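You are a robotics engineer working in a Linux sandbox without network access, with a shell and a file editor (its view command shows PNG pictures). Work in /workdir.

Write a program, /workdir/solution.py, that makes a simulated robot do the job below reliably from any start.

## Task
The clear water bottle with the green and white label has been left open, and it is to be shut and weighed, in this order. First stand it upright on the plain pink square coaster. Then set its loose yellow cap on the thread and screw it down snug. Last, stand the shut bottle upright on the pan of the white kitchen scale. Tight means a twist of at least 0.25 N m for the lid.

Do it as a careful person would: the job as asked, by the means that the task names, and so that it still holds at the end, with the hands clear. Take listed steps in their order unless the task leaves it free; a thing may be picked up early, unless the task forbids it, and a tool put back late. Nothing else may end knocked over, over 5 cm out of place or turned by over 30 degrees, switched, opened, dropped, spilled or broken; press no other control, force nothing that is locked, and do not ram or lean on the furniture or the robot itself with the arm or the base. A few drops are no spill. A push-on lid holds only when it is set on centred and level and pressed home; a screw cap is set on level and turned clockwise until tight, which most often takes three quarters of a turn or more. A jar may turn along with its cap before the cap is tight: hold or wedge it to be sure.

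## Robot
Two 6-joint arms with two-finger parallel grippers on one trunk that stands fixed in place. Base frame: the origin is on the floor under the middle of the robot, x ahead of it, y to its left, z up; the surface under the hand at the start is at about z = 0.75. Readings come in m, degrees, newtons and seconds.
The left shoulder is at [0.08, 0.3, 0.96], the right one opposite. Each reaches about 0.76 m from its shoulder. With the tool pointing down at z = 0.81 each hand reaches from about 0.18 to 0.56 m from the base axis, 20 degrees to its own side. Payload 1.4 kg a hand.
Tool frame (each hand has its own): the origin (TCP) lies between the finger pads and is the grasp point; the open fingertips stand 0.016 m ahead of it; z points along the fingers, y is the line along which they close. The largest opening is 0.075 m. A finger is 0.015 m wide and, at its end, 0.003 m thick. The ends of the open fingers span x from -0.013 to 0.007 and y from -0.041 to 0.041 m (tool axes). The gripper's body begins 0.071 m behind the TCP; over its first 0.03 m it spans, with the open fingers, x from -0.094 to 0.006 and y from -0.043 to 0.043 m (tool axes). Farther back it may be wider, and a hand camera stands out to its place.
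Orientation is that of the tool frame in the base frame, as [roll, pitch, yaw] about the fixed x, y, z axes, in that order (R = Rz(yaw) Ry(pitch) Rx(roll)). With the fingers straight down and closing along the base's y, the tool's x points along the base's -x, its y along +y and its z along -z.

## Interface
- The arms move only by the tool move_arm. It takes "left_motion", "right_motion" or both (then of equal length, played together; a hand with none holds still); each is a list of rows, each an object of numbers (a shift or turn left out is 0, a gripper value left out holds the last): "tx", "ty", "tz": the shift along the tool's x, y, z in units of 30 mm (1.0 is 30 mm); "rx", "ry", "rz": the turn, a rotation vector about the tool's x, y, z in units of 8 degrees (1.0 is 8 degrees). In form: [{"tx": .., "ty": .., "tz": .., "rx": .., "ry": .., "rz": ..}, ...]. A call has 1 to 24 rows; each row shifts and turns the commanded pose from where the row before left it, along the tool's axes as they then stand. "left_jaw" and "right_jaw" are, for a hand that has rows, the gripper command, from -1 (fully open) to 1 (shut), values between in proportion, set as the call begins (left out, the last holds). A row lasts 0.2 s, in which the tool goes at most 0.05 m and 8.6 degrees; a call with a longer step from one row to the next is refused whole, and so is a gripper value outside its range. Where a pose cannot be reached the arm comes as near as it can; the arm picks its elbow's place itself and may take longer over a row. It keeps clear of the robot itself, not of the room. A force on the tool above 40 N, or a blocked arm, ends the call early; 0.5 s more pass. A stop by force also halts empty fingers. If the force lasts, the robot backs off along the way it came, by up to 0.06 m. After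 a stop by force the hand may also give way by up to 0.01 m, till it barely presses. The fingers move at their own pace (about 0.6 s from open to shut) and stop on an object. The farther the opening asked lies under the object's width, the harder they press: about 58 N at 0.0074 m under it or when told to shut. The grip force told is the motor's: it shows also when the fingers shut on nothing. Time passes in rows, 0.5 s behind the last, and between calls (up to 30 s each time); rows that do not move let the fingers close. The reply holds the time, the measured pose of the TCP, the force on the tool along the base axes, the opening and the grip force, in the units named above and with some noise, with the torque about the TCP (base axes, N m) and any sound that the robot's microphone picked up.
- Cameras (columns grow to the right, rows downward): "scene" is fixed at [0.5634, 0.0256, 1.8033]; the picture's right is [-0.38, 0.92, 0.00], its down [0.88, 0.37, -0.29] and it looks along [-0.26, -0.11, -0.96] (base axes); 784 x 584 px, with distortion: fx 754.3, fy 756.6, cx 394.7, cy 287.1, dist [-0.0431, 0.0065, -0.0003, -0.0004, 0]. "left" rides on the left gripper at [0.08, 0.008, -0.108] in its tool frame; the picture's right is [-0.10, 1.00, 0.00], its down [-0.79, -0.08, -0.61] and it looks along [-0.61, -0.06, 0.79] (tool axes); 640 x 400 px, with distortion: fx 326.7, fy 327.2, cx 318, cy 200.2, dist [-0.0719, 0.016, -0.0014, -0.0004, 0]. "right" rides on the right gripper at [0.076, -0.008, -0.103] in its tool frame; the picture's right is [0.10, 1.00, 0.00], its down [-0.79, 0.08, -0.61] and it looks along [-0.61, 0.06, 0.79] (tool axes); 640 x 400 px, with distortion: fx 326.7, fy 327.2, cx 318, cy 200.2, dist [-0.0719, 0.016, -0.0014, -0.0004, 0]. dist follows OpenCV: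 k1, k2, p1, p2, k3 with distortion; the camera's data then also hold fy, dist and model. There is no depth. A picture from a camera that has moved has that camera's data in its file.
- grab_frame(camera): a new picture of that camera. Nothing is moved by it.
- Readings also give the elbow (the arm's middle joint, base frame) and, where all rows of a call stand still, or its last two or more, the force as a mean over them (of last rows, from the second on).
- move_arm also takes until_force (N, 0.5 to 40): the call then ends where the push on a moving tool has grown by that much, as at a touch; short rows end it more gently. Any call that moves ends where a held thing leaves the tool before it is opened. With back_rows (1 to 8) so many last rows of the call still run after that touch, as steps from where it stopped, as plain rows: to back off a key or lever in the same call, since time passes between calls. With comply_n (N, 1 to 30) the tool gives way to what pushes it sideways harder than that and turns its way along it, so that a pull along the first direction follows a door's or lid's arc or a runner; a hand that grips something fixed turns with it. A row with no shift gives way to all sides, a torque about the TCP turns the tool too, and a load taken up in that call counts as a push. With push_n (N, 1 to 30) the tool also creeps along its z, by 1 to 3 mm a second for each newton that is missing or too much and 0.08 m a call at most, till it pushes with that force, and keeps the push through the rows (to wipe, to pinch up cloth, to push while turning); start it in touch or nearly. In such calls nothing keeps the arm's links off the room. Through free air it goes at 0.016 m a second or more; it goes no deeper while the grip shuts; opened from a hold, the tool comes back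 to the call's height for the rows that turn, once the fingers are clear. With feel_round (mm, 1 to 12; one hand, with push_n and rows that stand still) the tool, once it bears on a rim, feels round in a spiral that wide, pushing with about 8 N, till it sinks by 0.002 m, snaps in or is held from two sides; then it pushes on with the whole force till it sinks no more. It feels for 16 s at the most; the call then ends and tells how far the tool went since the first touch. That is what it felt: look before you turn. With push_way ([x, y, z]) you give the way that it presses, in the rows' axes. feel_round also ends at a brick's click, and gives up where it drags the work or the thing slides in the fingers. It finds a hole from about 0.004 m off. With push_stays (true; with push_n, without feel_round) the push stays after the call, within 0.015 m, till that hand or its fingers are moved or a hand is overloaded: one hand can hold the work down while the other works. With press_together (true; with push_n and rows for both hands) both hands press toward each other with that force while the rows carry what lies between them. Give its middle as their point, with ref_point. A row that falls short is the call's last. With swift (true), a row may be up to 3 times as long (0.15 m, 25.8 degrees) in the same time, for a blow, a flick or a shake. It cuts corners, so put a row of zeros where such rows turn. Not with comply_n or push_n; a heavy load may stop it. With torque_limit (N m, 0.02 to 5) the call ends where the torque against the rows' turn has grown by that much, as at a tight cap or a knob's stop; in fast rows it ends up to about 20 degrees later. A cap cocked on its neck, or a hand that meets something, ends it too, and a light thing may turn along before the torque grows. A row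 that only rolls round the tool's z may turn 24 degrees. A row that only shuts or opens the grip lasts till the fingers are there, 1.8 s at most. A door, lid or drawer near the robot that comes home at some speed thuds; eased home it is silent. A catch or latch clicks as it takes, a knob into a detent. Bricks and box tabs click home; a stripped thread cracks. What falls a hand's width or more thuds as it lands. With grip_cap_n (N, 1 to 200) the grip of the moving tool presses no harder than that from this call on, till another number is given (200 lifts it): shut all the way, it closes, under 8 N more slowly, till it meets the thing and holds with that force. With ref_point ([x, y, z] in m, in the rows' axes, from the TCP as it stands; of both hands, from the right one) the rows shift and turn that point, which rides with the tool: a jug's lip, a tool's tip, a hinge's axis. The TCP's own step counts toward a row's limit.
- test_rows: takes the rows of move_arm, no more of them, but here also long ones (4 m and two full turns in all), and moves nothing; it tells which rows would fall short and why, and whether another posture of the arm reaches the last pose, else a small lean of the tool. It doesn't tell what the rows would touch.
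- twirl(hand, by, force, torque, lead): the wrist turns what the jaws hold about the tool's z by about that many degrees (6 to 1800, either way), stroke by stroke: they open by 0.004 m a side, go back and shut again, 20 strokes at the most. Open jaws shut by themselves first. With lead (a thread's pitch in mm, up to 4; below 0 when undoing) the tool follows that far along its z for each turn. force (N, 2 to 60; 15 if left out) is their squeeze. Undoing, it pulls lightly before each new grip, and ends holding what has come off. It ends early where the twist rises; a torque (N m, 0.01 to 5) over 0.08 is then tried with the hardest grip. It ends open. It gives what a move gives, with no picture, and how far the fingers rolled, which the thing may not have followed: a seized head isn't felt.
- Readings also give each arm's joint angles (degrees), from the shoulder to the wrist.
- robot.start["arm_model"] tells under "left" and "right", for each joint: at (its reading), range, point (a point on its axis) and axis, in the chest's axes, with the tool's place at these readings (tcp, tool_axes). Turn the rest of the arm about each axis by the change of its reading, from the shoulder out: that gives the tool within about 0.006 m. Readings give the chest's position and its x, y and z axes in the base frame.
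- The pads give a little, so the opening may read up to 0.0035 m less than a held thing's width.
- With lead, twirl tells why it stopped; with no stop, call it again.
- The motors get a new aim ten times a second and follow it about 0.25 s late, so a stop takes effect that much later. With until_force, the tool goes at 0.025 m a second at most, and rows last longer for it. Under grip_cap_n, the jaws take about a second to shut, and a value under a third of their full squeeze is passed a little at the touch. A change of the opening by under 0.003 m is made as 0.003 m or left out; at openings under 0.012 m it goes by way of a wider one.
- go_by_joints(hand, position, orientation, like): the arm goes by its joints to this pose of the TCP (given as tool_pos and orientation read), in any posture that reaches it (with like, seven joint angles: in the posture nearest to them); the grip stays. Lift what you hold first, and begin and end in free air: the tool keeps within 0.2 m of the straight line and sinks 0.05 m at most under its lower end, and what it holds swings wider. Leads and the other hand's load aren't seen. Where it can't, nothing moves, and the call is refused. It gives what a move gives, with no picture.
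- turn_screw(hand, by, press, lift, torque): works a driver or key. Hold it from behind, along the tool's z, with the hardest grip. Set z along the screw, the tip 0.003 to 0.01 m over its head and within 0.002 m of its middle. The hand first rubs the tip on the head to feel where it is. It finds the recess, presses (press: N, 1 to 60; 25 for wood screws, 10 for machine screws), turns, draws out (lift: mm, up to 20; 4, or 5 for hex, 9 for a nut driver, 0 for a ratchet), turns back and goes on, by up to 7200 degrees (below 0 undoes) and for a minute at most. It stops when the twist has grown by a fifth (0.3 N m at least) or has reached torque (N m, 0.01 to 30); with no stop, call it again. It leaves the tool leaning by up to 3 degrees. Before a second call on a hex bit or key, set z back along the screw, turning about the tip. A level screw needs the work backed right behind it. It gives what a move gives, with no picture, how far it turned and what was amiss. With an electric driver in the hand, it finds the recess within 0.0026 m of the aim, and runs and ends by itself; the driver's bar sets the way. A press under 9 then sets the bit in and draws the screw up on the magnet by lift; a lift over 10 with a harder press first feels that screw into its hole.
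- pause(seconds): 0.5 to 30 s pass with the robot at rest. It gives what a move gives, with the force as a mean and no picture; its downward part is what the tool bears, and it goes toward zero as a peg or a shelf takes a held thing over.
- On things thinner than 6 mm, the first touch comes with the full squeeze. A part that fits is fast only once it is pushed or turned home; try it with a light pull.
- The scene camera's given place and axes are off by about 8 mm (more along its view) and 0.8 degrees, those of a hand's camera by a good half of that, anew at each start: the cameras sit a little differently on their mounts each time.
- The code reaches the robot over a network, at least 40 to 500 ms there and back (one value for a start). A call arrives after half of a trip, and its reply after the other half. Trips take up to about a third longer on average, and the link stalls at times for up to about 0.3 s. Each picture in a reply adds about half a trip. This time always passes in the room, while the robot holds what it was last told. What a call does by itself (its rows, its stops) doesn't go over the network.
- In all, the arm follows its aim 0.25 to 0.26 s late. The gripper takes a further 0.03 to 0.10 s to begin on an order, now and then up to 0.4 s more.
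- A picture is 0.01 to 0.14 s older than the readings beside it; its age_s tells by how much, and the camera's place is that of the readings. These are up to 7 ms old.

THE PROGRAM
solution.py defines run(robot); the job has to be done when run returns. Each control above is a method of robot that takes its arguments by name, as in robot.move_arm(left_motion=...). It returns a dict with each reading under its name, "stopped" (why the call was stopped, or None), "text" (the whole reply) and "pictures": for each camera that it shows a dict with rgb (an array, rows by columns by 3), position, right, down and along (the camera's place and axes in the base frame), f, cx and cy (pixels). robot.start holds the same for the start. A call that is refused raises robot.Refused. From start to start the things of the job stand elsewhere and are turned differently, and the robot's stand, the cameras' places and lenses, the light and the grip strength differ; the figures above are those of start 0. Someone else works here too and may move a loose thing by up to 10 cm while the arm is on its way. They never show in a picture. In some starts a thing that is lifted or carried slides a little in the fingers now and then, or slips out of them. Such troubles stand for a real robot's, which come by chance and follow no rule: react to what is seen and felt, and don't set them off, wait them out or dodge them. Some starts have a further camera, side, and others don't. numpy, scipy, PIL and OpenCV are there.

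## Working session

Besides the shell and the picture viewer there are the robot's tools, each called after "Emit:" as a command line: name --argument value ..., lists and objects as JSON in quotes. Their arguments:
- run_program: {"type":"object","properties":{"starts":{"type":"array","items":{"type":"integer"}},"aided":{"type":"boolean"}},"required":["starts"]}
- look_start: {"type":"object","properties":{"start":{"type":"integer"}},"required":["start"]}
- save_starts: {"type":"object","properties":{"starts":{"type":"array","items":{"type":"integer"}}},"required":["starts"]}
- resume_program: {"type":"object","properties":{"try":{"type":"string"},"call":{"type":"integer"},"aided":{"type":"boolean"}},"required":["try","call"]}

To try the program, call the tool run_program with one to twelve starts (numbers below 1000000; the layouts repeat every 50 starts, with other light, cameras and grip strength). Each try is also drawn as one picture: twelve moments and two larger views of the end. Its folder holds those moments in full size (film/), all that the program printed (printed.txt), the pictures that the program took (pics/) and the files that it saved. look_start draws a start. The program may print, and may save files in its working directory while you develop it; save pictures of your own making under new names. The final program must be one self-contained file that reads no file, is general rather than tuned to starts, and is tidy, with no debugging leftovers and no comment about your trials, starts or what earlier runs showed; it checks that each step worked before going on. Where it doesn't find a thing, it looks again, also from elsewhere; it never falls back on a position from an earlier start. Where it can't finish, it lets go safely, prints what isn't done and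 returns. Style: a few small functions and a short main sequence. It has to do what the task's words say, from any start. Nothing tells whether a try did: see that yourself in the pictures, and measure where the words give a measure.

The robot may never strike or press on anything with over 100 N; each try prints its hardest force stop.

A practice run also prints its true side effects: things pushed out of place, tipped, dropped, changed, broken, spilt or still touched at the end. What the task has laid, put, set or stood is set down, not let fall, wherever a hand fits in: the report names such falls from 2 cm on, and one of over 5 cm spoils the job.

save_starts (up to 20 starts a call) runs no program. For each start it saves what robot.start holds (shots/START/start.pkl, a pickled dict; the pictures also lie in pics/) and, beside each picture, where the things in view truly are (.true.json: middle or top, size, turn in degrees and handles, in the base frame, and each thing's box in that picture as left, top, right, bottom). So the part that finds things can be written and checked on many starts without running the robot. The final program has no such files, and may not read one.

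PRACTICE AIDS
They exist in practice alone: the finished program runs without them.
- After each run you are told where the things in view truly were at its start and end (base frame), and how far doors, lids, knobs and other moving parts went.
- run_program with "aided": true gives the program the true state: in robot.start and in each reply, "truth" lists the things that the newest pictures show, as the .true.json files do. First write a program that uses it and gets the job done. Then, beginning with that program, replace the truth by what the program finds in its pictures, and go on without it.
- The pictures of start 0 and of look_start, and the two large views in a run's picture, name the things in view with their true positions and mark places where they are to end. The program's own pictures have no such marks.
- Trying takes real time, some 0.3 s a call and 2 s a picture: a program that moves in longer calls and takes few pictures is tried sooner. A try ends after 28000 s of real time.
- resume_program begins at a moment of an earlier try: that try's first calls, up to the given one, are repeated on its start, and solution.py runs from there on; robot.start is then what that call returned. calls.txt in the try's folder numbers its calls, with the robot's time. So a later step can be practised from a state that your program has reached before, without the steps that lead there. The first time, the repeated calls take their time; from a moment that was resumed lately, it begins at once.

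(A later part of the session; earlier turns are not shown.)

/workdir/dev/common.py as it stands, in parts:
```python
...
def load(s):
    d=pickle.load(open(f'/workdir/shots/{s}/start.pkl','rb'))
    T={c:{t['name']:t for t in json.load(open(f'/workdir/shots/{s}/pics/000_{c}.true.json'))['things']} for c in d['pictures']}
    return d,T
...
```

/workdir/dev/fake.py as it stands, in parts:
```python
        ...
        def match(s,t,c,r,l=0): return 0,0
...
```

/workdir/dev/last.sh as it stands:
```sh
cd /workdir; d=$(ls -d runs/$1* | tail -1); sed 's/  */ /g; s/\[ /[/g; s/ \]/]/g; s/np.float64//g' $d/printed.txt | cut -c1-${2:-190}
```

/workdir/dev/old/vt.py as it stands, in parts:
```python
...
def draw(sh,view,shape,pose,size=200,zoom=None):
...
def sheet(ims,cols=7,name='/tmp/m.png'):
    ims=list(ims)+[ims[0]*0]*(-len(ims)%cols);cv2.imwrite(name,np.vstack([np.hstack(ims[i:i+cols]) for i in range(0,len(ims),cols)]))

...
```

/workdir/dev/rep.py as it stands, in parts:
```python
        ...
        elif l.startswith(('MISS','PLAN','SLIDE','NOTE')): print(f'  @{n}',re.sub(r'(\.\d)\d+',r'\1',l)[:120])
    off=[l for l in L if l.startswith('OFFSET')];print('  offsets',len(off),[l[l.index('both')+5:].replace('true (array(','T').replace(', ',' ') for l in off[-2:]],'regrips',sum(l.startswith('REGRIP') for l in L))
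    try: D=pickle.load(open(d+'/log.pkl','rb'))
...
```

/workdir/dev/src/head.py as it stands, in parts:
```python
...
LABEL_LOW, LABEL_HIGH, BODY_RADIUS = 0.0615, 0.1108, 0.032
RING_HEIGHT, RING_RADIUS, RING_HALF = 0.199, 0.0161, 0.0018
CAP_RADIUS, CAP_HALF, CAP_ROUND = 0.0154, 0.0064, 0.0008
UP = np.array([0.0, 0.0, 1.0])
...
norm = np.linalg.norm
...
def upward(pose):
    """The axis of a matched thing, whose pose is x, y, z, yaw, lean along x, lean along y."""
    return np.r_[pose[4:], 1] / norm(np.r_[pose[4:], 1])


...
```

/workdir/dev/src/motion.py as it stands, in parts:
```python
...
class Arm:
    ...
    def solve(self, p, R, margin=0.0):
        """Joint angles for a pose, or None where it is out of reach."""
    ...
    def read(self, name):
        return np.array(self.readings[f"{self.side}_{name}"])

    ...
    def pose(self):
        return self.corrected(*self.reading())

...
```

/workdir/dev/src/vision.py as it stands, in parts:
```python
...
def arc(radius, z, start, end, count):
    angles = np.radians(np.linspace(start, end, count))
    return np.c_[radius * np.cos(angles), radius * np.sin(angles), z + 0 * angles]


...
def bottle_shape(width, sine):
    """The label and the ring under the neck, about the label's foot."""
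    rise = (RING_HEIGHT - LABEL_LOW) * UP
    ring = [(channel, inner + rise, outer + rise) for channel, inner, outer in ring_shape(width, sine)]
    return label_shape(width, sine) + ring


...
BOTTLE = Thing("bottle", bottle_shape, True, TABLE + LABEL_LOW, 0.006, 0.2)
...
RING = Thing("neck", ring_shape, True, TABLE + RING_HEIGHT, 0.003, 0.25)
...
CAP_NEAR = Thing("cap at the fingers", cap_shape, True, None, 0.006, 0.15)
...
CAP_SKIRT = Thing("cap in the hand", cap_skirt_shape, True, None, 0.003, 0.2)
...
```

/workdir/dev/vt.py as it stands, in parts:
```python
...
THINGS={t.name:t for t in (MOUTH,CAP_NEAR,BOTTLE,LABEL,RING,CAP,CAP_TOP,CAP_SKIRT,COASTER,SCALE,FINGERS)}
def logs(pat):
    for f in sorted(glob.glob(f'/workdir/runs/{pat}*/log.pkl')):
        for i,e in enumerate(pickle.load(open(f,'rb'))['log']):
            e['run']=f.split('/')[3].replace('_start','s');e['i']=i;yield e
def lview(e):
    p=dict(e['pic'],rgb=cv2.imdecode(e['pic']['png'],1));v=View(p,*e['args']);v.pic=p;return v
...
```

```bash
cd /workdir/dev; python3 rep.py 026 | cut -c1-260
```

```text
== 026_start27
  @4 MISS [-318.1 265.9] [-316. 271.]
  @30 MISS [-0.6 -3.6] [-1. -3.]
  @31 PLAN 60.3 6.7 30 55.0
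  @67 MISS [126.2 -385.4] [120. -383.]
  @91 MISS [0.2 4.1] [-3. 10.]
  offsets 3 ['[-0.7 -0.8 -26.1] T[-0.1 -1.  -27.5]) 3 0)', '[-0.2 0. -15.9] T[0.  0.  -15.5]) 3 0)'] regrips 9
  tz 16 13 12 10 12 8 10 13 12 13 10 14 10 11 10 1 14 4 11 14 14 15 27 41 41 48
  max tilt 1 lid 4 time 288.1
  low bottle:mouth=5 face_b:bottl=38 follow:coast=3 cap_to:bottl=38 check_:mouth=16 bottle:cap=5
== 026_start28
  @4 MISS [-153.3 67.2] [-153. 66.]
  @22 MISS [1.7 0.3] [2. 0.]
  @23 PLAN 33.1 -16.9 35 45.0
  @99 MISS [51.6 -290.4] [53. -288.]
  @120 MISS [2.2 -0.2] [2. -1.]
  offsets 7 ['[-0.4 0.9 -26.1] T[-0.6 1.9 -26.5]) 1 0)', '[-1.6 0.1 -12.3] T[-0.3 1.  -14.5]) 0 0)'] regrips 33
  tz 10 10 12 12 12 18 14 10 9 11 14 16 11 17 11 9 11 13 14 11 9 25 48
  max tilt 3 lid 13 time 327.0
  low bottle:mouth=5 face_b:bottl=38 follow:coast=37 take_h:top=29 check_:mouth=13 bottle:cap=1 follow:scale=37
== 026_start32
  @4 MISS [-133.4 73.8] [-136. 73.]
  @23 MISS [-2.1 2.6] [-3. -1.]
  @24 PLAN 23.4 -27.3 50 50.0
  @55 Trouble: the cap on the bottle is not where it was expected
  @59 MISS [-0.6 -0.7] [-1. -4.]
  @60 PLAN 23.9 -27.2 45 40.0
  @100 MISS [80.7 -228.2] [78. -237.]
  @121 MISS [-9.5 2.6] [-12. -2.]
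  offsets 4 ['[-0.1 0.4 -30.5] T[0.9 0.5 -30.5]) 1 0)', '[-0.5 -0.1 -14.5] T[-0.9 -0.5 -14.5]) 1 0)'] regrips 34
  tz 7 8 18 11 10 6 14 12 14 11 8 14 14 13 8 10 11 9 11 11 12 10 7 13 27 45 57
  max tilt 5 lid 16 time 472.7
  low bottle:mouth=10 face_b:bottl=35 grasp_:label=41 follow:coast=24 pick_c:cap a=37 seat_c:neck=41 cap_to:cap a=29 cap_to:neck=31 cap_to:skirt=39 take_h:top=21 check_:mouth=11 bottle:cap=1
== 026_start37
  @4 MISS [-126.5 100.7] [-125. 101.]
  @22 MISS [1.1 0.1] [2. -2.]
  @23 PLAN 61.9 10.6 30 60
  @106 Trouble: the cap does not go onto the neck
  @109 MISS [1.3 -0.1] [2. -2.]
  @110 PLAN 61.9 10.6 30 60
  @189 TEXT ["left hand out of reach, approached as far as the arm can: row 1 (row 1: the arm can't take that pose from this posture; short by 0.0 m and 3.0 degrees)"]
  @189 Trouble: the left arm was stopped: it fell short
  @193 MISS [3.2 -2.8] [5. -5.]
  @194 PLAN 62.2 10.9 30 60
  @202 TEXT ["left hand out of reach, approached as far as the arm can: row 1 (row 1: the arm can't take that pose from this posture; short by 0.0 m and 3.0 degrees)"]
  @202 Trouble: the left arm was stopped: it fell short
  @202 Not done: screw the cap on, stand the bottle on the scale
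  offsets 33 ['[0.5 0.5 -26.9] T[0.2 1.  -26.5]) 1 0)', '[-1.6 -0.7 -12.5] T[-1.  0.2 -14.5]) 1 1)'] regrips 16
  tz 7 10 12 9 11 10 12 12 8 9 13 12 13 11 9 11 10 12 14 9 11 12 7 11 23 43 51 59
  max tilt 3 lid 5 time 465.8
  low bottle:mouth=9 face_b:bottl=35 follow:coast=42 cap_to:neck=35 cap_to:bottl=42 cap_to:skirt=42 check_:mouth=13
== 026_start4
  @4 MISS [-0. 108.] [3. 108.]
  @20 MISS [-6. -3.2] [-3. -4.]
  @21 PLAN 34.7 -15.3 45 50.0
  @27 TEXT ['heard: thud, thud, thud']
  @27 Trouble: the left arm was stopped: stopped in row 8 (left hand): the held thing left the tool; the commanded pose is now the measured one
  @30 MISS [-6. -3.1] [-3. -4.]
  @31 PLAN 34.7 -15.3 45 50.0
  @41 Trouble: the cap is not where it was expected
  @44 MISS [-6. -3.1] [-3. -4.]
  @45 PLAN 34.7 -15.3 45 50.0
  @55 Trouble: the cap is not where it was expected
  @55 Not done: screw the cap on, stand the bottle on the scale
  offsets 0 [] regrips 0
  tz 
  max tilt 3 lid 1 time 313.3
  low bottle:mouth=13 face_b:bottl=35 follow:coast=24 survey:cap=22 pick_c:cap=19 pick_c:cap a=28
== 026_start9
  @4 MISS [-293.1 179.6] [-291. 183.]
  @28 MISS [0.6 4.2] [3. 2.]
  @29 PLAN 56.4 3.5 30 60
  @40 Trouble: the cap in the hand is not where it was expected
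  @43 MISS [0.5 4.2] [3. 2.]
  @44 PLAN 56.4 3.5 30 60
  @59 Trouble: the cap in the hand is not where it was expected
  @62 MISS [0.5 4.2] [3. 2.]
  @63 PLAN 56.4 3.5 30 60
  @109 Trouble: the cap is not on the bottle
  @109 Not done: screw the cap on, stand the bottle on the scale
  offsets 8 ['[-0. -0.6 -28.3] T[0.  0.  -28.5]) 1 0)', '[-0.8 -0. -13.2] T[-1.  0.1 -14.5]) 0 0)'] regrips 7
  tz 10 11 15 13 7 8 12 10 11 13 9 6 8 8 9 10 13 9 7 10 12 9 10 9 23 44 56
  max tilt 2 lid 10 time 397.3
  low bottle:mouth=8 face_b:bottl=31 follow:coast=28 shut_b:bottl=40 cap_to:skirt=12 check_:mouth=37
```

```bash
cd /workdir/dev; bash last.sh 026_start4 170 | sed -n '/PLAN/,/MISS/p' | head -30; python3 - <<'E'
import pickle,numpy as np
np.set_printoptions(precision=3,suppress=True,linewidth=200)
D=pickle.load(open('/workdir/runs/026_start4/log.pkl','rb'))
for m in D['moves']:
    if 100<m['rd']['time_s']<150 and m['side']=='left': print(m['rd']['time_s'],m['fn'][-4:],m['rd']['left_tool_pos'],m['rd']['left_finger_gap'],m['T']['lid']['centre'],m['T']['lid'].get('tilt'))
E
python3 pick.py 026s4:24,25,26,27,33,41
```

```text
PLAN 34.75766532202755 -15.333002984147186 45 50.0
 22 sc survey cap 0.63 d[-34.1 197.9 -0.] lean[0. 0.] err[-14.1 -7.1 0.4] tilt 0
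 23 ri face_bottle bottle 0.36 d[14.7 14.6 -11.4] lean[5.1 3.1] err[2.6 6.8 -10.9] tilt 0
 24 ri face_bottle bottle 0.50 d[0.3 -5.3 11.9] lean[-1.5 -0.5] err[11.5 5.1 12.4] tilt 0
 25 le pick_cap cap 0.68 d[12.8 7.6 0.6] lean[2.7 -2.8] err[-1.3 0.5 1.] tilt 0
 l t93 lag [0.4 -2. -2.6] [0.2 0.1 0.1] gap 59.2 tz -0.01 [('wat', 0.858, 0, 19.0), ('lid', 0.756, 0, -90.0)]
 26 le pick_cap cap at the fingers 0.60 d[0.4 2.9 -1.] lean[2.4 -1.5] err[-0.9 3.4 -0.] tilt 0
 27 le pick_cap cap at the fingers 0.28 d[15.4 -6.2 -7.9] lean[2.9 -2.8] err[14.5 -2.9 -7.9] tilt 0
 l t104 lag [3.9 -0.9 2.6] [-0.2 -0.9 0.2] gap 28.6 tz -0.08 [('wat', 0.858, 0, 19.0), ('lid', 0.757, 0, -89.0)]
TEXT ['heard: thud, thud, thud']
Trouble: the left arm was stopped: stopped in row 8 (left hand): the held thing left the tool; the commanded pose is now the measured one
 l t111 lag [-0.3 -0.2 0.1] [-0. 0. 0.] gap 74.5 tz 0.01 [('wat', 0.858, 0, 19.0), ('lid', 0.783, 1, -89.0)]
 r t118 lag [-1.1 2.2 -1.3] [0.3 0.2 0.2] gap 75.0 tz -0.04 [('wat', 0.858, 0, 19.0), ('lid', 0.783, 1, -89.0)]
 28 sc check_cap mouth 0.49 d[0.2 0.3 0.] lean[0. 0.] err[-11.9 -7.5 -1.5] tilt 0
 29 sc follow coaster 0.49 d[-1.2 -2.1 0.] lean[0. 0.] err[-16.3 -9.1 1.] tilt 0
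 30 sc bottle_from_above mouth 0.50 d[6. 3.1 0.] lean[0. 0.] err[-12.1 -7.8 0.5] tilt 0
MISS [-6. -3.1] [-3. -4.]
PLAN 34.75565989817948 -15.377363009242227 45 50.0
 32 sc survey cap 0.22 d[-120.1 -290.4 -0.] lean[0. 0.] err[-96.1 -497.4 -26.6] tilt 1
 33 ri survey cap 0.42 d[115.1 242.4 -8.2] lean[-5.2 -1.6] err[139.1 35.4 -34.8] tilt 1
 34 ri survey cap 0.43 d[116.4 241. -5.5] lean[-5.1 -2.7] err[140.4 34. -32.1] tilt 1
 35 ri survey cap 0.43 d[149.3 294. -39.7] lean[-0.7 -6.8] err[173.3 87. -66.3] tilt 1
 36 le survey cap 0.31 d[171.2 238.5 -39.9] lean[6.9 6.9] err[195.2 31.5 -66.5] tilt 1
 37 le survey cap 0.27 d[122.7 72.8 23.6] lean[6.8 6.8] err[146.7 -134.2 -3.] tilt 1
 38 le survey cap 0.27 d[86.7 211.8 17.9] lean[6.7 -5.6] err[110.7 4.8 -8.7] tilt 1
 39 ri face_bottle bottle 0.36 d[15.7 14.4 -13.3] lean[5.5 3.3] err[3.7 6.5 -12.8] tilt 0
 40 ri face_bottle bottle 0.50 d[-1.3 -4.9 14.] lean[-1.6 -0.5] err[12.7 5.7 14.5] tilt 0
 41 le pick_cap cap 0.26 d[-26.7 -101.7 -17.1] lean[-2.8 2.3] err[146.6 -14.7 -43.7] tilt 1
Trouble: the cap is not where it was expected
 l t205 lag [-2.4 -1.1 2.] [0.2 -0.2 -0.1] gap 74.5 tz 0.02 [('wat', 0.858, 0, 19.0), ('lid', 0.783, 1, -89.0)]
100.6 ['shut_bottle', 'pick_cap', 'move', 'play'] [0.4888, 0.2023, 0.7654] 0.0592 [0.48, 0.205, 0.756] 0
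104.4 ['work', 'shut_bottle', 'pick_cap', 'grip'] [0.4912, 0.2021, 0.7656] 0.0286 [0.481, 0.206, 0.757] 0
106.2 ['shut_bottle', 'pick_cap', 'move', 'play'] [0.4863, 0.2033, 0.7925] 0.0286 [0.476, 0.207, 0.783] 1
109.7 ['seat_cap', 'travel', 'move', 'play'] [0.4859, 0.2035, 0.9657] 0.0005 [0.476, 0.207, 0.783] 1
111.3 ['run1', 'run', 'let_go', 'grip'] [0.4859, 0.2035, 0.9657] 0.0745 [0.476, 0.207, 0.783] 1
112.8 ['park', 'travel', 'move', 'play'] [0.4875, 0.2048, 1.0474] 0.0745 [0.476, 0.207, 0.783] 1
116.3 ['park', 'travel', 'move', 'play'] [0.2609, 0.4979, 1.0403] 0.0745 [0.476, 0.207, 0.783] 1
131.8 ['shut_bottle', 'travel', 'move', 'play'] [0.4649, 0.078, 1.0463] 0.0745 [0.476, 0.207, 0.783] 1
133.5 ['shut_bottle', 'travel', 'move', 'play'] [0.4639, 0.0761, 0.9368] 0.0745 [0.476, 0.207, 0.783] 1
136.0 ['park', 'travel', 'move', 'play'] [0.4643, 0.0757, 1.0454] 0.0745 [0.476, 0.207, 0.783] 1
140.0 ['park', 'travel', 'move', 'play'] [0.2614, 0.497, 1.0394] 0.0745 [0.476, 0.207, 0.783] 1
```

View /tmp/m.png

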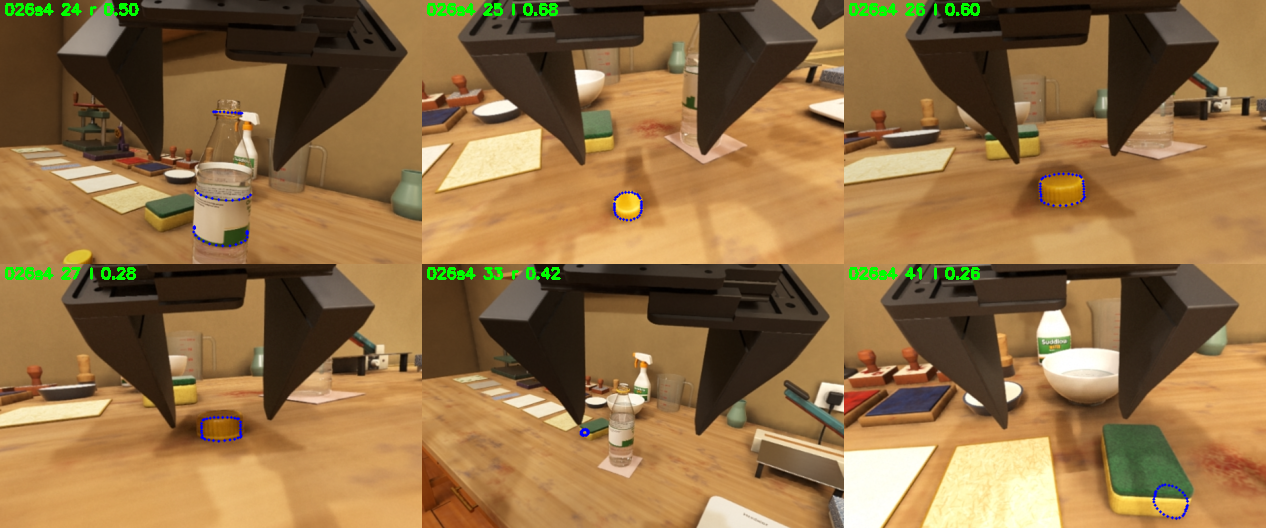

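```bash
cd /workdir/dev; cat > /tmp/a.py <<'E'
import sys;sys.path.insert(0,'/workdir/dev')
from vt import *
np.set_printoptions(precision=2,suppress=True,linewidth=200)
ims=[];ys=[];y2=[]
def crop(v,e,im,size=210):
    q=v.project@(e['pose'][:3]-v.position);q=q[:2]/q[2];z=size/130
    return cv2.warpAffine(im,np.array([[-z,0,size/2+z*q[0]],[0,-z,size/2+z*q[1]]]),(size,size))
for r,i in (('026_start4',27),('026_start32',None),('026_start9',40),('026_start9',59),('026_start32',55),('026_start28',None)):
    L=list(logs(r))
    if i is None: i=min((e for e in L if e['fn'] in('pick_cap','take_hold') and (r!='026_start32' or e['fn']=='pick_cap')),key=lambda e:e['score'])['i']
    e=L[i];v=lview(e);p=v.pic;K=np.array([[p['f'],0,p['cx']],[0,p['fy'],p['cy']],[0,0,1]]);im=cv2.undistort(p['rgb'],K,np.array(p['dist'],float))
    c=crop(v,e,im);ims.append(c[...,::-1].copy());print(r,i,e['thing'],e['score'],c[100:110,100:110].mean((0,1)),c[100:110,30:40].mean((0,1)),c[150:160,100:110].mean((0,1)))
    ys.append(cv2.cvtColor(np.uint8(np.clip(crop(v,e,v.channels['yellow'])*70+100,0,255)),cv2.COLOR_GRAY2BGR))
    y2.append(draw(v,THINGS[e['thing']],e['pose'],'%d'%i,210))
sheet(ims+ys+y2,6)
E
python3 /tmp/a.py
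```

```text
026_start4 27 cap at the fingers 0.28305268 [153.23  91.9    6.77] [62.22 33.82  9.76] [158.99 104.51  51.54]
026_start32 30 cap at the fingers 0.36694252 [105.75  62.7    5.88] [104.44  64.69  31.4 ] [94.42 61.03 32.15]
026_start9 40 cap in the hand 0.11590214 [205.21 157.89  21.5 ] [123.18  96.18  59.71] [169.47 127.16  51.35]
026_start9 59 cap in the hand 0.12395648 [194.84 146.15  17.61] [115.99  90.03  55.42] [133.81 107.98  75.28]
026_start32 55 cap on the bottle 0.2106432 [86.3  45.78  2.77] [147.82 113.09  69.  ] [123.7   84.03  36.27]
026_start28 74 cap on the bottle 0.28992647 [117.42  73.38   2.97] [98.57 74.79 45.83] [176.73 132.04  29.74]
```

View /tmp/m.png

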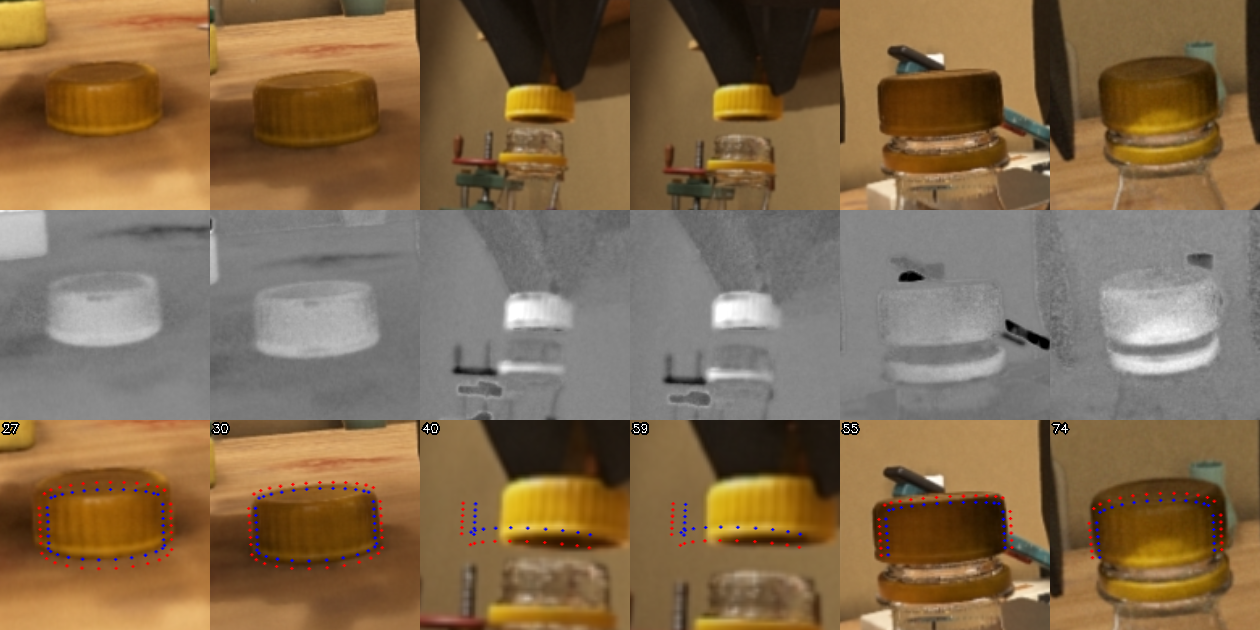

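```bash
cd /workdir/dev; bash last.sh 026_start37 170 | grep OFFSET | sed 's/true (array(/T/; s/, / /g' | awk 'NR<=18 || NR>28'; echo;  bash last.sh 026_start28 170 | grep -E 'take_hold|REGRIP|gap' | sed -n '/take_hold/,$p' | grep -vE 'gap (2|3)' | sed "s/cap on the bottle//; s/le take_hold//; s/lean.*err/err/; s/ l t.*gap/gap/" | awk '/REGRIP/{print p,$0;next} /^gap/{if($0!=q)print;q=$0;next}{p=$0}' | cut -c1-130 | head -48
```

```text
OFFSET left [-1.1 -2. -31.6] both [-3.3 -2. -34.3] T[-2.5 -2.6 -33.5]) 1 0)
OFFSET left [0.2 -1.4 -22.3] both [-0.9 -1.4 -24.9] T[1.8 -1.4 -25.5]) 1 0)
OFFSET left [2.9 0.7 -25.4] both [2.1 0.7 -29.8] T[4.1 0.2 -28.5]) 1 0)
OFFSET left [-0.3 -0.7 -23.5] both [-1.1 -0.7 -25.5] T[0.8 -1.2 -25.5]) 1 0)
OFFSET left [0.5 0.2 -22.3] both [1.3 0.2 -26.] T[3.1 0.4 -26.5]) 1 0)
OFFSET left [0.8 1.1 -24.6] both [-0.5 1.2 -28.2] T[1.2 0.8 -27.5]) 1 0)
OFFSET left [0.3 -0.7 -23.5] both [-0.6 -0.6 -26.1] T[2.  -0.4 -26.5]) 1 0)
OFFSET left [0.4 -1.3 -17.3] both [0.6 -1.3 -21.2] T[-2.9 0.6 -20.5]) 1 2)
OFFSET left [-2.5 -1.6 -22.2] both [-2.1 -1.6 -26.2] T[-0.2 -1.  -25.5]) 1 0)
OFFSET left [2.3 0.4 -24.2] both [-0. 0.4 -26.9] T[2.2 0.6 -26.5]) 1 0)
OFFSET left [1.6 -0.4 -17.9] both [0.6 -0.4 -20.5] T[-1.8 1.4 -20.5]) 2 3)
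OFFSET left [1.5 0.5 -24.3] both [0.2 0.5 -27.3] T[2.2 0.6 -27.5]) 1 0)
OFFSET left [1.9 0.3 -17.8] both [1.3 0.3 -20.4] T[-2.8 1.5 -20.5]) 2 2)
OFFSET left [1.4 -0.6 -24.3] both [0.2 -0.5 -27.1] T[2.9 -0.6 -27.5]) 1 0)
OFFSET left [2.7 0.2 -18.6] both [2.2 0.2 -20.4] T[-0.8 1.2 -20.5]) 1 2)
OFFSET left [2.1 -0.2 -23.4] both [1.3 -0.2 -27.1] T[2.9 -0.6 -26.5]) 1 0)
OFFSET left [0.1 0.8 -24.] both [-0.9 0.8 -26.8] T[1.2 0.8 -27.5]) 1 0)
OFFSET left [1.4 -1.2 -23.8] both [2.2 -1.2 -27.2] T[3.9 -0.7 -27.5]) 1 0)
OFFSET left [2.7 1.4 -25.8] both [1.8 1.4 -28.3] T[2.3 1.6 -28.5]) 1 0)
OFFSET left [-5.7 -0.8 -22.8] both [-3.2 -0.8 -26.9] T[-2.2 -0.6 -27.5]) 1 0)
OFFSET left [-1.5 -0. -21.7] both [2.7 -0.1 -27.] T[3.1 0.4 -26.5]) 1 0)
OFFSET left [-3.2 0.5 -22.2] both [0.5 0.5 -26.9] T[0.2 1.  -26.5]) 1 0)
OFFSET left [-3.7 -0.7 -10.6] both [-1.6 -0.7 -12.5] T[-1.  0.2 -14.5]) 1 1)

 62   0.44 d[5.3 5.5 -4.5] err[-5.1 -10.9 -3.5] tilt 0 REGRIP [4. -1.2 3.]
 63   0.55 d[-3.5 1.9 -0.3] err[-8.6 -9. -3.8] tilt 0 REGRIP [-2.1 1.6 -1.9]
 64   0.51 d[1.1 -0.3 -0.7] err[-5.7 -10.2 -4.3] tilt 0 REGRIP [1. 0.4 -0.4]
gap 50.5 tz 0.0 [('wat', 0.859, 1, 132.0), ('lid', 0.965, 1, -138.0)]
gap 50.5 tz -0.09 [('wat', 0.859, 1, 132.0), ('lid', 0.965, 1, -138.0)]
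 65   0.51 d[1.4 -1.8 -0.7] err[-7.9 -13.9 -4.7] tilt 1 REGRIP [1.6 -1.1 -3.]
 66   0.46 d[-1.5 3.8 -6.] err[-10.1 -9.2 -10.4] tilt 1 REGRIP [-2. 4.2 -3.7]
 67   0.38 d[2.4 -0.9 -5.1] err[-7.7 -10.1 -15.5] tilt 1 REGRIP [3. -0.8 -6.8]
 68   0.30 d[-0.7 0.2 6.4] err[-8.4 -9.9 -9.2] tilt 1 REGRIP [0.1 -0.3 8.1]
 69   0.40 d[0.2 -0.2 -6.7] err[-8.2 -10.1 -15.9] tilt 1 REGRIP [0.1 0. -4.6]
 70   0.34 d[15. -7.9 -2.6] err[6.8 -18. -18.5] tilt 1 REGRIP [14.4 -7.9 -4.3]
gap 49.7 tz 0.05 [('wat', 0.859, 2, 133.0), ('lid', 0.964, 2, 176.0)]
gap 49.7 tz -0.1 [('wat', 0.859, 2, 133.0), ('lid', 0.964, 2, 176.0)]
 71   0.36 d[-5.7 3.7 7.] err[-0.9 -15.3 -10.6] tilt 2 REGRIP [-6.4 4.3 0.]
 72   0.47 d[-9.8 7.1 2.5] err[-10.7 -8.2 -8.] tilt 2 REGRIP [-9.2 7.1 7.6]
 73   0.32 d[1.8 -1.6 -6.8] err[-8.9 -9.8 -14.9] tilt 2 REGRIP [1.2 -1.9 -5.7]
 74   0.29 d[8.8 -1.4 6.] err[-0.1 -11.2 -8.9] tilt 2 REGRIP [8.8 -1.3 7.3]
 75   0.49 d[-11. 3.4 1.7] err[-11. -7.8 -7.2] tilt 2 REGRIP [-9.8 3.6 -1.8]
 76   0.32 d[9.8 -5.6 -3.] err[-1.2 -13.3 -10.2] tilt 2 REGRIP [9.1 -5.8 -0.2]
gap 49.7 tz 0.04 [('wat', 0.859, 3, 133.0), ('lid', 0.964, 3, 131.0)]
gap 49.7 tz -0.05 [('wat', 0.859, 3, 133.0), ('lid', 0.964, 3, 131.0)]
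 77   0.51 d[-10.6 3.4 2.6] err[-12.8 -10.9 -7.6] tilt 3 REGRIP [-10.1 2.3 -0.8]
 78   0.36 d[5.5 0.4 4.2] err[-7.4 -10.5 -3.4] tilt 3 REGRIP [5.2 1.3 6.2]
 79   0.49 d[-2.9 1.2 -6.9] err[-10.3 -9.3 -10.3] tilt 3 REGRIP [-2.4 1.8 -7.]
 80   0.32 d[6.3 -3.4 -0.4] err[-4. -12.7 -10.7] tilt 3 REGRIP [6.8 -3.8 1.7]
 81   0.49 d[-7.3 4. 2.2] err[-11.3 -8.6 -8.5] tilt 2 REGRIP [-8.5 4. 1.6]
 82   0.38 d[4.5 -2.2 4.4] err[-6.8 -10.8 -4.] tilt 2 REGRIP [5. -2.2 4.6]
gap 49.7 tz 0.05 [('wat', 0.859, 2, 133.0), ('lid', 0.964, 2, 86.0)]
gap 49.7 tz -0.08 [('wat', 0.859, 2, 133.0), ('lid', 0.964, 2, 86.0)]
 83   0.49 d[-5.5 -1.4 -5.2] err[-12.3 -11.2 -9.3] tilt 2 REGRIP [-5.5 -2.1 -7.8]
 84   0.35 d[2.7 1.9 5.7] err[-9.6 -9.3 -3.6] tilt 2 REGRIP [3.6 1.6 10.4]
 85   0.44 d[-2.7 0.8 -7.] err[-12.3 -8.5 -10.6] tilt 2 REGRIP [-3. 1.7 -5.5]
 86   0.34 d[9. -4. -7.] err[-3.3 -12.4 -17.6] tilt 2 REGRIP [8.6 -4. -11.]
 87   0.44 d[-5.4 2.8 4.3] err[-8.7 -9.7 -13.2] tilt 2 REGRIP [-5.1 3.6 5.6]
 88   0.37 d[0.7 -0.8 -1.4] err[-7.9 -10.5 -14.7] tilt 2 REGRIP [-0.2 -1.3 -1.6]
gap 49.7 tz 0.02 [('wat', 0.859, 2, 133.0), ('lid', 0.963, 2, 41.0)]
gap 49.7 tz -0.06 [('wat', 0.859, 2, 133.0), ('lid', 0.963, 2, 41.0)]
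 89   0.42 d[-0.7 -3.7 -2.] err[-9. -13.7 -14.9] tilt 2 REGRIP [-0.3 -2.3 -3.4]
 90   0.33 d[6.2 1. 3.8] err[-2.5 -10.9 -10.1] tilt 2 REGRIP [6.3 1.4 7.4]
 91   0.51 d[-9. 2.4 2.] err[-11.5 -8.5 -8.1] tilt 2 REGRIP [-8.4 3.2 1.6]
 92   0.37 d[6.4 -3.1 4.1] err[-5.1 -10.6 -4.] tilt 2 REGRIP [6.8 -3.5 5.3]
 93   0.51 d[-6.6 3. -3.3] err[-11.7 -7.6 -7.2] tilt 2 REGRIP [-7.6 2.9 -6.7]
 94   0.40 d[10.1 -4.9 1.8] err[-1.6 -12.5 -5.4] tilt 2 REGRIP [10.1 -4.5 1.8]
gap 75.1 tz 0.1 [('wat', 0.859, 2, 133.0), ('lid', 0.963, 2, 9.0)]
```

```bash
cd /workdir/dev; cat > ev_cap.py <<'E'
"""scatter of near cap fits under channel variants"""
import sys;sys.path.insert(0,'/workdir/dev')
from vt import *
from multiprocessing import Pool
import collections
cv2.setNumThreads(1)
np.set_printoptions(precision=1,suppress=True,linewidth=200)
def rgb(v):
    p=v.pic;K=np.array([[p['f'],0,p['cx']],[0,p['fy'],p['cy']],[0,0,1]]);return cv2.split(cv2.undistort(np.float32(p['rgb']),K,np.array(p['dist'],float)))
V={'old':None,
   'log':lambda r,g,b:np.log((np.minimum(g,r)+12)/(b+12))/.5,
   'sat':lambda r,g,b:(np.minimum(g,r)-b)/(g+b+20)/.2,
   'sat2':lambda r,g,b:(r+g-2*b-3*np.maximum(g-r,0))/(r+g+4*b+40)/.17}
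E=[e for e in logs('02[56]') if e['fn'] in('take_hold','pick_cap') and e['thing']!='cap']
E=[e for k,e in enumerate(E) if e['fn']=='pick_cap' or k%2==0]
def f(i):
    e=E[i];out=[]
    for k,c in V.items():
        v=lview(e)
        if c: v.channels['yellow']=c(*rgb(v))
        out.append(v.match(THINGS[e['thing']],e['centre'],np.array(e['reach'])*[1,1,1.6] if e['fn']=='take_hold' else e['reach'],e['lean']))
    return out
if __name__=='__main__':
    R=Pool(2).map(f,range(len(E)));S=collections.defaultdict(list)
    for e,r in zip(E,R):
        a=(e['pose'][:3]-e['args'][0])*[1,1,0];a/=norm(a)
        S[e['fn'],e['run']].append([[s*100,(p[:3]-e['T']['lid']['centre'])@a*1e3,(p[2]-e['T']['lid']['centre'][2])*1e3] for s,p in r])
    print(list(V))
    for k,v in sorted(S.items()):
        v=np.array(v);print(k[0][:4],k[1],len(v),' | '.join('%2d %5.1f+-%.1f %5.1f+-%.1f'%(v[:,j,0].min(),v[:,j,1].mean(),v[:,j,1].std(),v[:,j,2].mean(),v[:,j,2].std()) for j in range(len(V))))
E
OMP_NUM_THREADS=1 python3 ev_cap.py
```

```text
['old', 'log', 'sat', 'sat2']
pick 025s13 2 50  -2.9+-0.6  -4.5+-0.3 | 65  -1.5+-0.4  -5.5+-0.3 | 66  -3.4+-1.0  -4.4+-0.7 | 68  -3.1+-0.7  -4.7+-0.6
pick 025s22 4 55   5.9+-0.8   1.3+-0.4 | 67   6.7+-0.5   0.6+-0.7 | 67   5.4+-0.6   1.4+-0.6 | 69   5.7+-0.6   1.2+-0.8
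pick 025s6 2 60   7.7+-0.9  -1.4+-0.3 | 71   8.4+-1.0  -2.2+-0.3 | 70   7.2+-0.9  -1.5+-0.3 | 71   7.6+-0.9  -1.8+-0.3
pick 026s27 2 56   9.2+-0.1  -0.2+-0.2 | 66   9.9+-0.1  -0.9+-0.1 | 66   9.1+-0.3  -0.3+-0.1 | 67   9.4+-0.0  -0.6+-0.2
pick 026s28 2 56 -11.7+-0.2  -3.4+-0.1 | 64 -10.5+-0.0  -4.5+-0.2 | 64 -12.4+-0.2  -3.4+-0.2 | 63 -12.6+-0.6  -3.1+-0.3
pick 026s32 2 36  -0.1+-0.1  -5.1+-0.2 | 58   0.7+-0.1  -5.3+-0.3 | 62   0.3+-0.1  -5.2+-0.2 | 66   0.6+-0.0  -5.3+-0.2
pick 026s37 4 59  -3.9+-0.2  -2.0+-0.1 | 66  -2.9+-0.3  -2.8+-0.4 | 65  -5.1+-0.3  -1.3+-0.2 | 64  -3.9+-1.0  -2.3+-0.9
pick 026s4 2 28   6.4+-8.2  -4.0+-3.9 | 59   2.8+-0.4  -1.9+-0.3 | 61   1.5+-1.1  -1.5+-0.2 | 65   2.4+-0.6  -1.9+-0.1
pick 026s9 6 57   4.7+-0.6  -2.5+-0.6 | 65   3.8+-0.8  -2.4+-0.6 | 65   2.2+-0.7  -1.4+-0.6 | 67   2.6+-1.5  -1.8+-1.0
take 025s13 5 51   1.7+-0.5  -1.9+-0.4 | 70   1.3+-0.9  -1.9+-0.5 | 71   0.3+-0.8  -1.6+-0.4 | 75   0.1+-0.8  -1.5+-0.4
take 025s22 5 56   5.9+-1.0  -0.5+-0.5 | 72   6.2+-0.7  -0.9+-0.4 | 72   5.5+-1.0  -0.5+-0.5 | 75   5.5+-0.9  -0.5+-0.5
take 025s6 3 61   0.4+-0.3  -2.4+-0.1 | 73   1.3+-0.6  -2.6+-0.2 | 74   0.0+-0.1  -2.0+-0.2 | 76   0.2+-0.2  -2.1+-0.3
take 026s27 5 60   7.5+-0.5   0.2+-0.4 | 72   7.7+-0.4   0.1+-0.4 | 73   7.0+-0.4   0.4+-0.4 | 76   7.2+-0.3   0.3+-0.5
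take 026s28 16 31  -4.8+-2.4  -9.7+-4.1 | 56  -4.0+-1.8  -4.7+-1.2 | 59  -3.9+-2.3  -4.3+-0.9 | 63  -3.9+-2.3  -4.2+-0.9
take 026s32 18 21   2.8+-3.6  -2.1+-2.1 | 54  -1.0+-0.8  -0.9+-1.2 | 59  -1.2+-0.8  -0.7+-0.7 | 66  -1.2+-0.8  -0.6+-0.7
take 026s37 8 55   0.3+-1.1  -2.5+-0.3 | 72   0.8+-0.5  -2.9+-0.4 | 72  -0.1+-0.3  -2.5+-0.3 | 74  -0.3+-0.7  -2.5+-0.4
take 026s9 3 57   6.0+-0.7  -3.2+-0.6 | 70   5.3+-0.6  -3.1+-0.5 | 71   4.4+-0.4  -2.6+-0.4 | 74   4.5+-0.4  -2.7+-0.3
```

```bash
cd /workdir/dev; cat > ev_off.py <<'E'
"""two-camera offset against the truth"""
import sys;sys.path.insert(0,'/workdir/dev')
from vt import *
from multiprocessing import Pool
import collections
cv2.setNumThreads(1)
np.set_printoptions(precision=1,suppress=True,linewidth=200)
LABEL_TO_RING=(RING_HEIGHT-LABEL_LOW)*UP
def rgb(v):
    p=v.pic;K=np.array([[p['f'],0,p['cx']],[0,p['fy'],p['cy']],[0,0,1]]);return cv2.split(cv2.undistort(np.float32(p['rgb']),K,np.array(p['dist'],float)))
gold=lambda r,g,b:(r+g-2*b-3*np.maximum(g-r,0))/(r+g+4*b+40)/.17
A=list(logs(sys.argv[1] if len(sys.argv)>1 else '02[56]'));G=[];cnt=collections.Counter()
for k,e in enumerate(A):
    if e['fn']=='cap_to_ring' and e['thing']=='cap at the fingers' and k+3<len(A) and A[k+3]['thing']=='cap in the hand':
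        cnt[e['run']]+=1
        if cnt[e['run']]<7 or cnt[e['run']]%4==0: G.append(A[k:k+4])
def f(i):
    g=G[i];out=[];T=g[0]['T'];b=T['water bottle']
    true=np.array(b['centre'])+.0925*UP-T['lid']['centre']
    for var in range(3):
        view,side=lview(g[0]),lview(g[2])
        if var>=1: view.channels['yellow']=gold(*rgb(view))
        if var>=2: side.channels['yellow']=gold(*rgb(side))
        s1,cap=view.match(CAP_NEAR,g[0]['centre'],.01,.05);s2,ring=view.match(RING,g[1]['centre'],[.008,.008,.0025],.03);cap=cap[:3];ring=ring[:3]
        s3,body=side.match(BOTTLE,g[2]['centre'],.015,.06)
        skirt=body[:3]+(LABEL_TO_RING[2]+.028)*upward(body)
        for reach in([.018]*3,[.002,.002,.007]):
            s4,skirt=side.match(CAP_SKIRT,skirt,reach,0);skirt=skirt[:3]
            over=body[:3]+(skirt-body[:3])[2]*upward(body)
            ways=np.cross(UP,[cap-view.position,skirt-side.position])
            level=np.linalg.solve(ways[:,:2],[ways[0]@(ring-cap),ways[1]@(over-skirt)])
            skirt=np.r_[over[:2]-level,skirt[2]]
        off=np.r_[level,(body[:3]+LABEL_TO_RING-skirt)[2]];w=ways/norm(ways,axis=1)[:,None]
        out.append(np.r_[w@(off-true)*1e3,(off-true)[2]*1e3,s1*100,s2*100,s3*100,s4*100,np.degrees(np.arccos(w[0]@w[1])),b['tilt']])
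    return out
if __name__=='__main__':
    R=Pool(2).map(f,range(len(G)));S=collections.defaultdict(list)
    for g,r in zip(G,R):
        if r[0][-1]==0: S[g[0]['run']].append(r)
    for k,v in S.items():
        v=np.array(v);print(k,len(v),'ang %d'%v[0,0,7],' | '.join('%4.1f~%.1f %4.1f~%.1f %4.1f~%.1f %s'%(*np.c_[v[:,j,:3].mean(0),v[:,j,:3].std(0)].ravel(),' '.join('%d'%x for x in v[:,j,3:7].min(0))) for j in range(3)))
E
OMP_NUM_THREADS=1 python3 ev_off.py
```

```text
025s13 7 ang 88 -0.3~0.2 -0.3~0.4  0.8~0.3 50 41 44 50 |  0.3~0.3 -0.2~0.5  0.9~0.2 68 54 44 50 |  0.3~0.3 -0.9~0.3  3.1~1.0 68 55 53 58
025s22 5 ang 61  0.7~0.3  0.0~0.4  1.0~0.4 50 35 51 49 |  0.6~0.5 -0.0~0.2  1.0~0.4 66 58 51 49 |  0.4~0.5 -0.9~0.9  2.5~0.8 65 58 56 66
025s6 2 ang 54 -0.6~0.4  0.3~0.0  1.7~0.0 51 44 44 58 | -0.7~0.2  0.3~0.0  1.7~0.0 68 55 44 58 | -0.7~0.2  0.4~0.1  2.5~0.3 68 55 53 67
026s27 3 ang 59  0.3~0.4  0.7~0.4  0.7~0.3 55 49 38 53 |  0.3~0.2  0.7~0.4  0.7~0.3 72 60 38 53 |  0.4~0.2  0.4~0.2  1.6~0.9 72 61 48 65
026s28 6 ang 53 -0.4~0.3 -0.4~0.2  1.4~0.3 30 44 51 51 | -0.7~0.3 -0.4~0.2  1.4~0.4 66 56 51 51 | -0.6~0.2 -0.3~0.5  2.7~0.5 66 56 55 61
026s32 4 ang 56  0.1~0.2  0.6~0.3  0.5~0.3 28 30 49 38 | -0.1~0.3  0.5~0.3  0.3~0.3 64 65 49 38 | -0.1~0.3  1.2~0.5  2.4~0.9 64 65 58 61
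026s37 12 ang 51 -0.0~0.4  1.2~0.7  0.5~0.6 48 33 45 53 |  0.1~0.3  1.2~0.7  0.5~0.7 70 49 45 53 |  0.1~0.3  2.7~0.9  2.7~0.5 70 49 57 62
026s9 6 ang 58 -0.4~0.9  0.7~0.7  1.2~0.4 57 53 47 60 | -0.4~1.0  0.7~0.7  1.2~0.5 61 51 47 60 | -0.3~0.8  0.6~0.5  2.9~0.5 61 51 51 67
```

```bash
cd /workdir/dev; cat > /tmp/a.py <<'E'
import sys;sys.path.insert(0,'/workdir/dev')
from vt import *
ims=[];ys=[]
def ringat(p): return np.r_[p[:3]+(RING_HEIGHT-LABEL_LOW)*upward(p),p[3:]]
for r,k in (('026_start37',6),('026_start37',9),('026_start37',32),('025_start13',8)):
    L=list(logs(r));e=[e for e in L if e['thing']=='cap in the hand'][k];b=L[e['i']-1];v=lview(e);p=v.pic
    K=np.array([[p['f'],0,p['cx']],[0,p['fy'],p['cy']],[0,0,1]]);im=cv2.undistort(p['rgb'],K,np.array(p['dist'],float))[...,::-1].copy()
    q=v.project@(ringat(b['pose'])[:3]+.012*UP-v.position);q=q[:2]/q[2];z=3.6;size=320;M=np.array([[-z,0,size/2+z*q[0]],[0,-z,size/2+z*q[1]]])
    for src,out in((im,ims),(cv2.cvtColor(np.uint8(np.clip(v.channels['yellow']*70+100,0,255)),cv2.COLOR_GRAY2BGR),ys)):
        o=cv2.warpAffine(src,M,(size,size),flags=cv2.INTER_CUBIC)
        for th,pose in((CAP_SKIRT,e['pose']),(RING,ringat(b['pose']))):
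            ray=pose[:3]-v.position;yaw=np.arctan2(-ray[1],-ray[0]);up=upward(pose);side=np.cross(up,[np.cos(yaw),np.sin(yaw),0]);F=v.project@np.c_[np.cross(side,up),side,up,ray]
            for g in th.shape(1e-5,-ray[2]/norm(ray)):
                y=np.c_[g[1],np.ones(len(g[1]))]@F.T
                for w in (y[:,:2]/y[:,2:])@M[:,:2].T+M[:,2]: cv2.circle(o,tuple(int(x*8) for x in w),10,(255,0,0),-1,cv2.LINE_AA,3)
        out.append(o)
    print(r,e['i'],norm(e['pose'][:3]-v.position),v.position,np.degrees(b['pose'][4:]))
sheet(ims+ys,4)
E
python3 /tmp/a.py
```

```text
026_start37 58 0.25170087162556504 [ 0.2 -0.   0.9] [-0.3 -0.5]
026_start37 70 0.2528692183422016 [ 0.2 -0.   0.9] [-0.   0.3]
026_start37 173 0.24543299100579208 [ 0.2 -0.   0.9] [ 0.1 -0.9]
025_start13 67 0.23256004989405368 [ 0.3 -0.3  0.9] [-0.4 -2.3]
```

View /tmp/m.png

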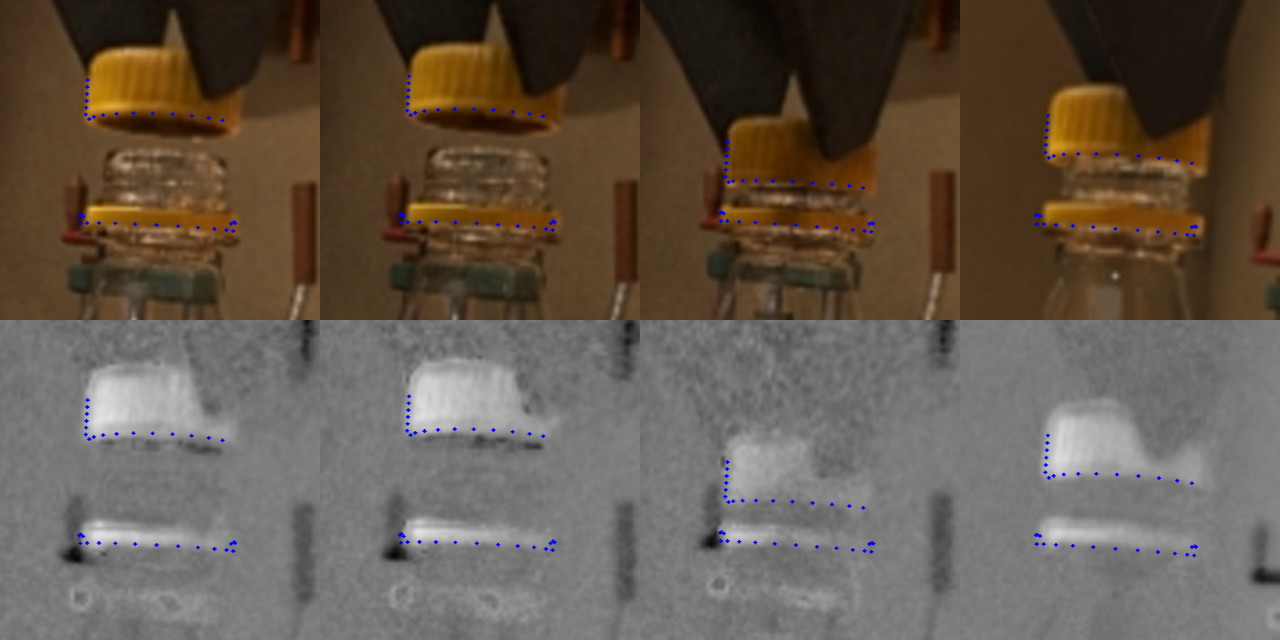

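```bash
cd /workdir/dev; python3 - <<'E'
s=open('ev_off.py').read()
s=s.replace('''A=list(''','''sat=lambda r,g,b:(np.minimum(g,r)-b)/(g+b+20)/.2
def skirt2(width,sine):
    edge, inset = arc(CAP_RADIUS, -CAP_HALF, -80, 50, 10), min(width, 0.002)
    side = lambda radius,top: np.linspace([0, radius, -0.8 * CAP_HALF], [0, radius, top * CAP_HALF], 6)
    return [("sat", side(-RING_RADIUS + inset,.3), side(-RING_RADIUS - width,.3)),("sat", side(RING_RADIUS - inset,-.2), side(RING_RADIUS + width,-.2)), ("yellow", edge + inset * UP, edge - width * UP)]
def skirt1(width,sine):
    g=skirt2(width,sine);return [g[0],g[2]]
def bot2(width,sine):
    g=bottle_shape(width,sine);return g[:3]+[("sat",)+x[1:] for x in g[3:]]
def bot1(width,sine):
    g=bottle_shape(width,sine);return g[:4]+[("sat",)+x[1:] for x in g[4:]]
VAR=[(bot1,skirt1),(bot1,skirt2),(bot2,skirt2)]
A=list(''')
s=s.replace('''        if var>=1: view.channels['yellow']=gold(*rgb(view))
        if var>=2: side.channels['yellow']=gold(*rgb(side))
''','''        view.channels['yellow']=sat(*rgb(view));side.channels['sat']=sat(*rgb(side))
''').replace("side.match(BOTTLE,","side.match(BOTTLE._replace(shape=VAR[var][0]),").replace("side.match(CAP_SKIRT,","side.match(CAP_SKIRT._replace(shape=VAR[var][1]),")
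open('ev_off.py','w').write(s)
E
OMP_NUM_THREADS=1 python3 ev_off.py
```

```text
025s13 7 ang 88  0.2~0.2 -0.6~0.3  0.9~0.2 66 52 48 53 |  0.2~0.2 -0.6~0.4  1.0~0.3 65 52 48 54 |  0.2~0.2 -0.7~0.4  0.8~0.3 65 52 53 54
025s22 5 ang 61  0.6~0.4 -0.4~0.5  0.9~0.7 65 54 52 52 |  0.5~0.4 -0.1~0.6  1.0~0.6 64 54 52 50 |  0.6~0.4 -0.8~0.3  0.8~0.5 65 54 55 50
025s6 2 ang 54 -0.6~0.2 -0.1~0.0  1.5~0.1 66 54 50 60 | -0.6~0.3 -0.4~0.0  1.2~0.1 66 54 50 60 | -0.6~0.2 -0.4~0.1  0.5~0.2 66 53 52 60
026s27 3 ang 59  0.3~0.3 -0.2~0.2  0.0~0.4 70 59 45 57 |  0.4~0.3 -0.6~0.2 -0.4~0.2 70 59 45 59 |  0.4~0.3 -0.5~0.3 -0.6~0.1 70 59 47 59
026s28 6 ang 53 -0.6~0.3 -0.6~0.3  1.4~0.3 62 54 53 54 | -0.6~0.3 -0.9~0.2  0.9~0.2 62 54 53 55 | -0.6~0.3 -0.9~0.2  0.7~0.2 62 54 54 55
026s32 4 ang 56 -0.0~0.3  0.4~0.3  0.9~0.1 59 61 54 50 | -0.1~0.3  0.0~0.2  0.7~0.2 59 61 54 50 | -0.1~0.3  0.0~0.2  0.1~0.1 59 61 57 51
026s37 12 ang 51  0.1~0.3  1.6~1.1  0.6~0.4 68 47 48 58 |  0.1~0.3  1.3~1.0  0.4~0.5 67 47 48 60 |  0.1~0.3  1.4~0.5  0.1~0.3 67 47 56 61
026s9 6 ang 58 -0.5~1.1  0.3~0.6  1.3~0.3 62 53 49 60 | -0.5~1.1 -0.3~0.6  1.0~0.4 62 53 49 61 | -0.5~1.1 -0.3~0.5  0.7~0.4 62 53 51 61
```

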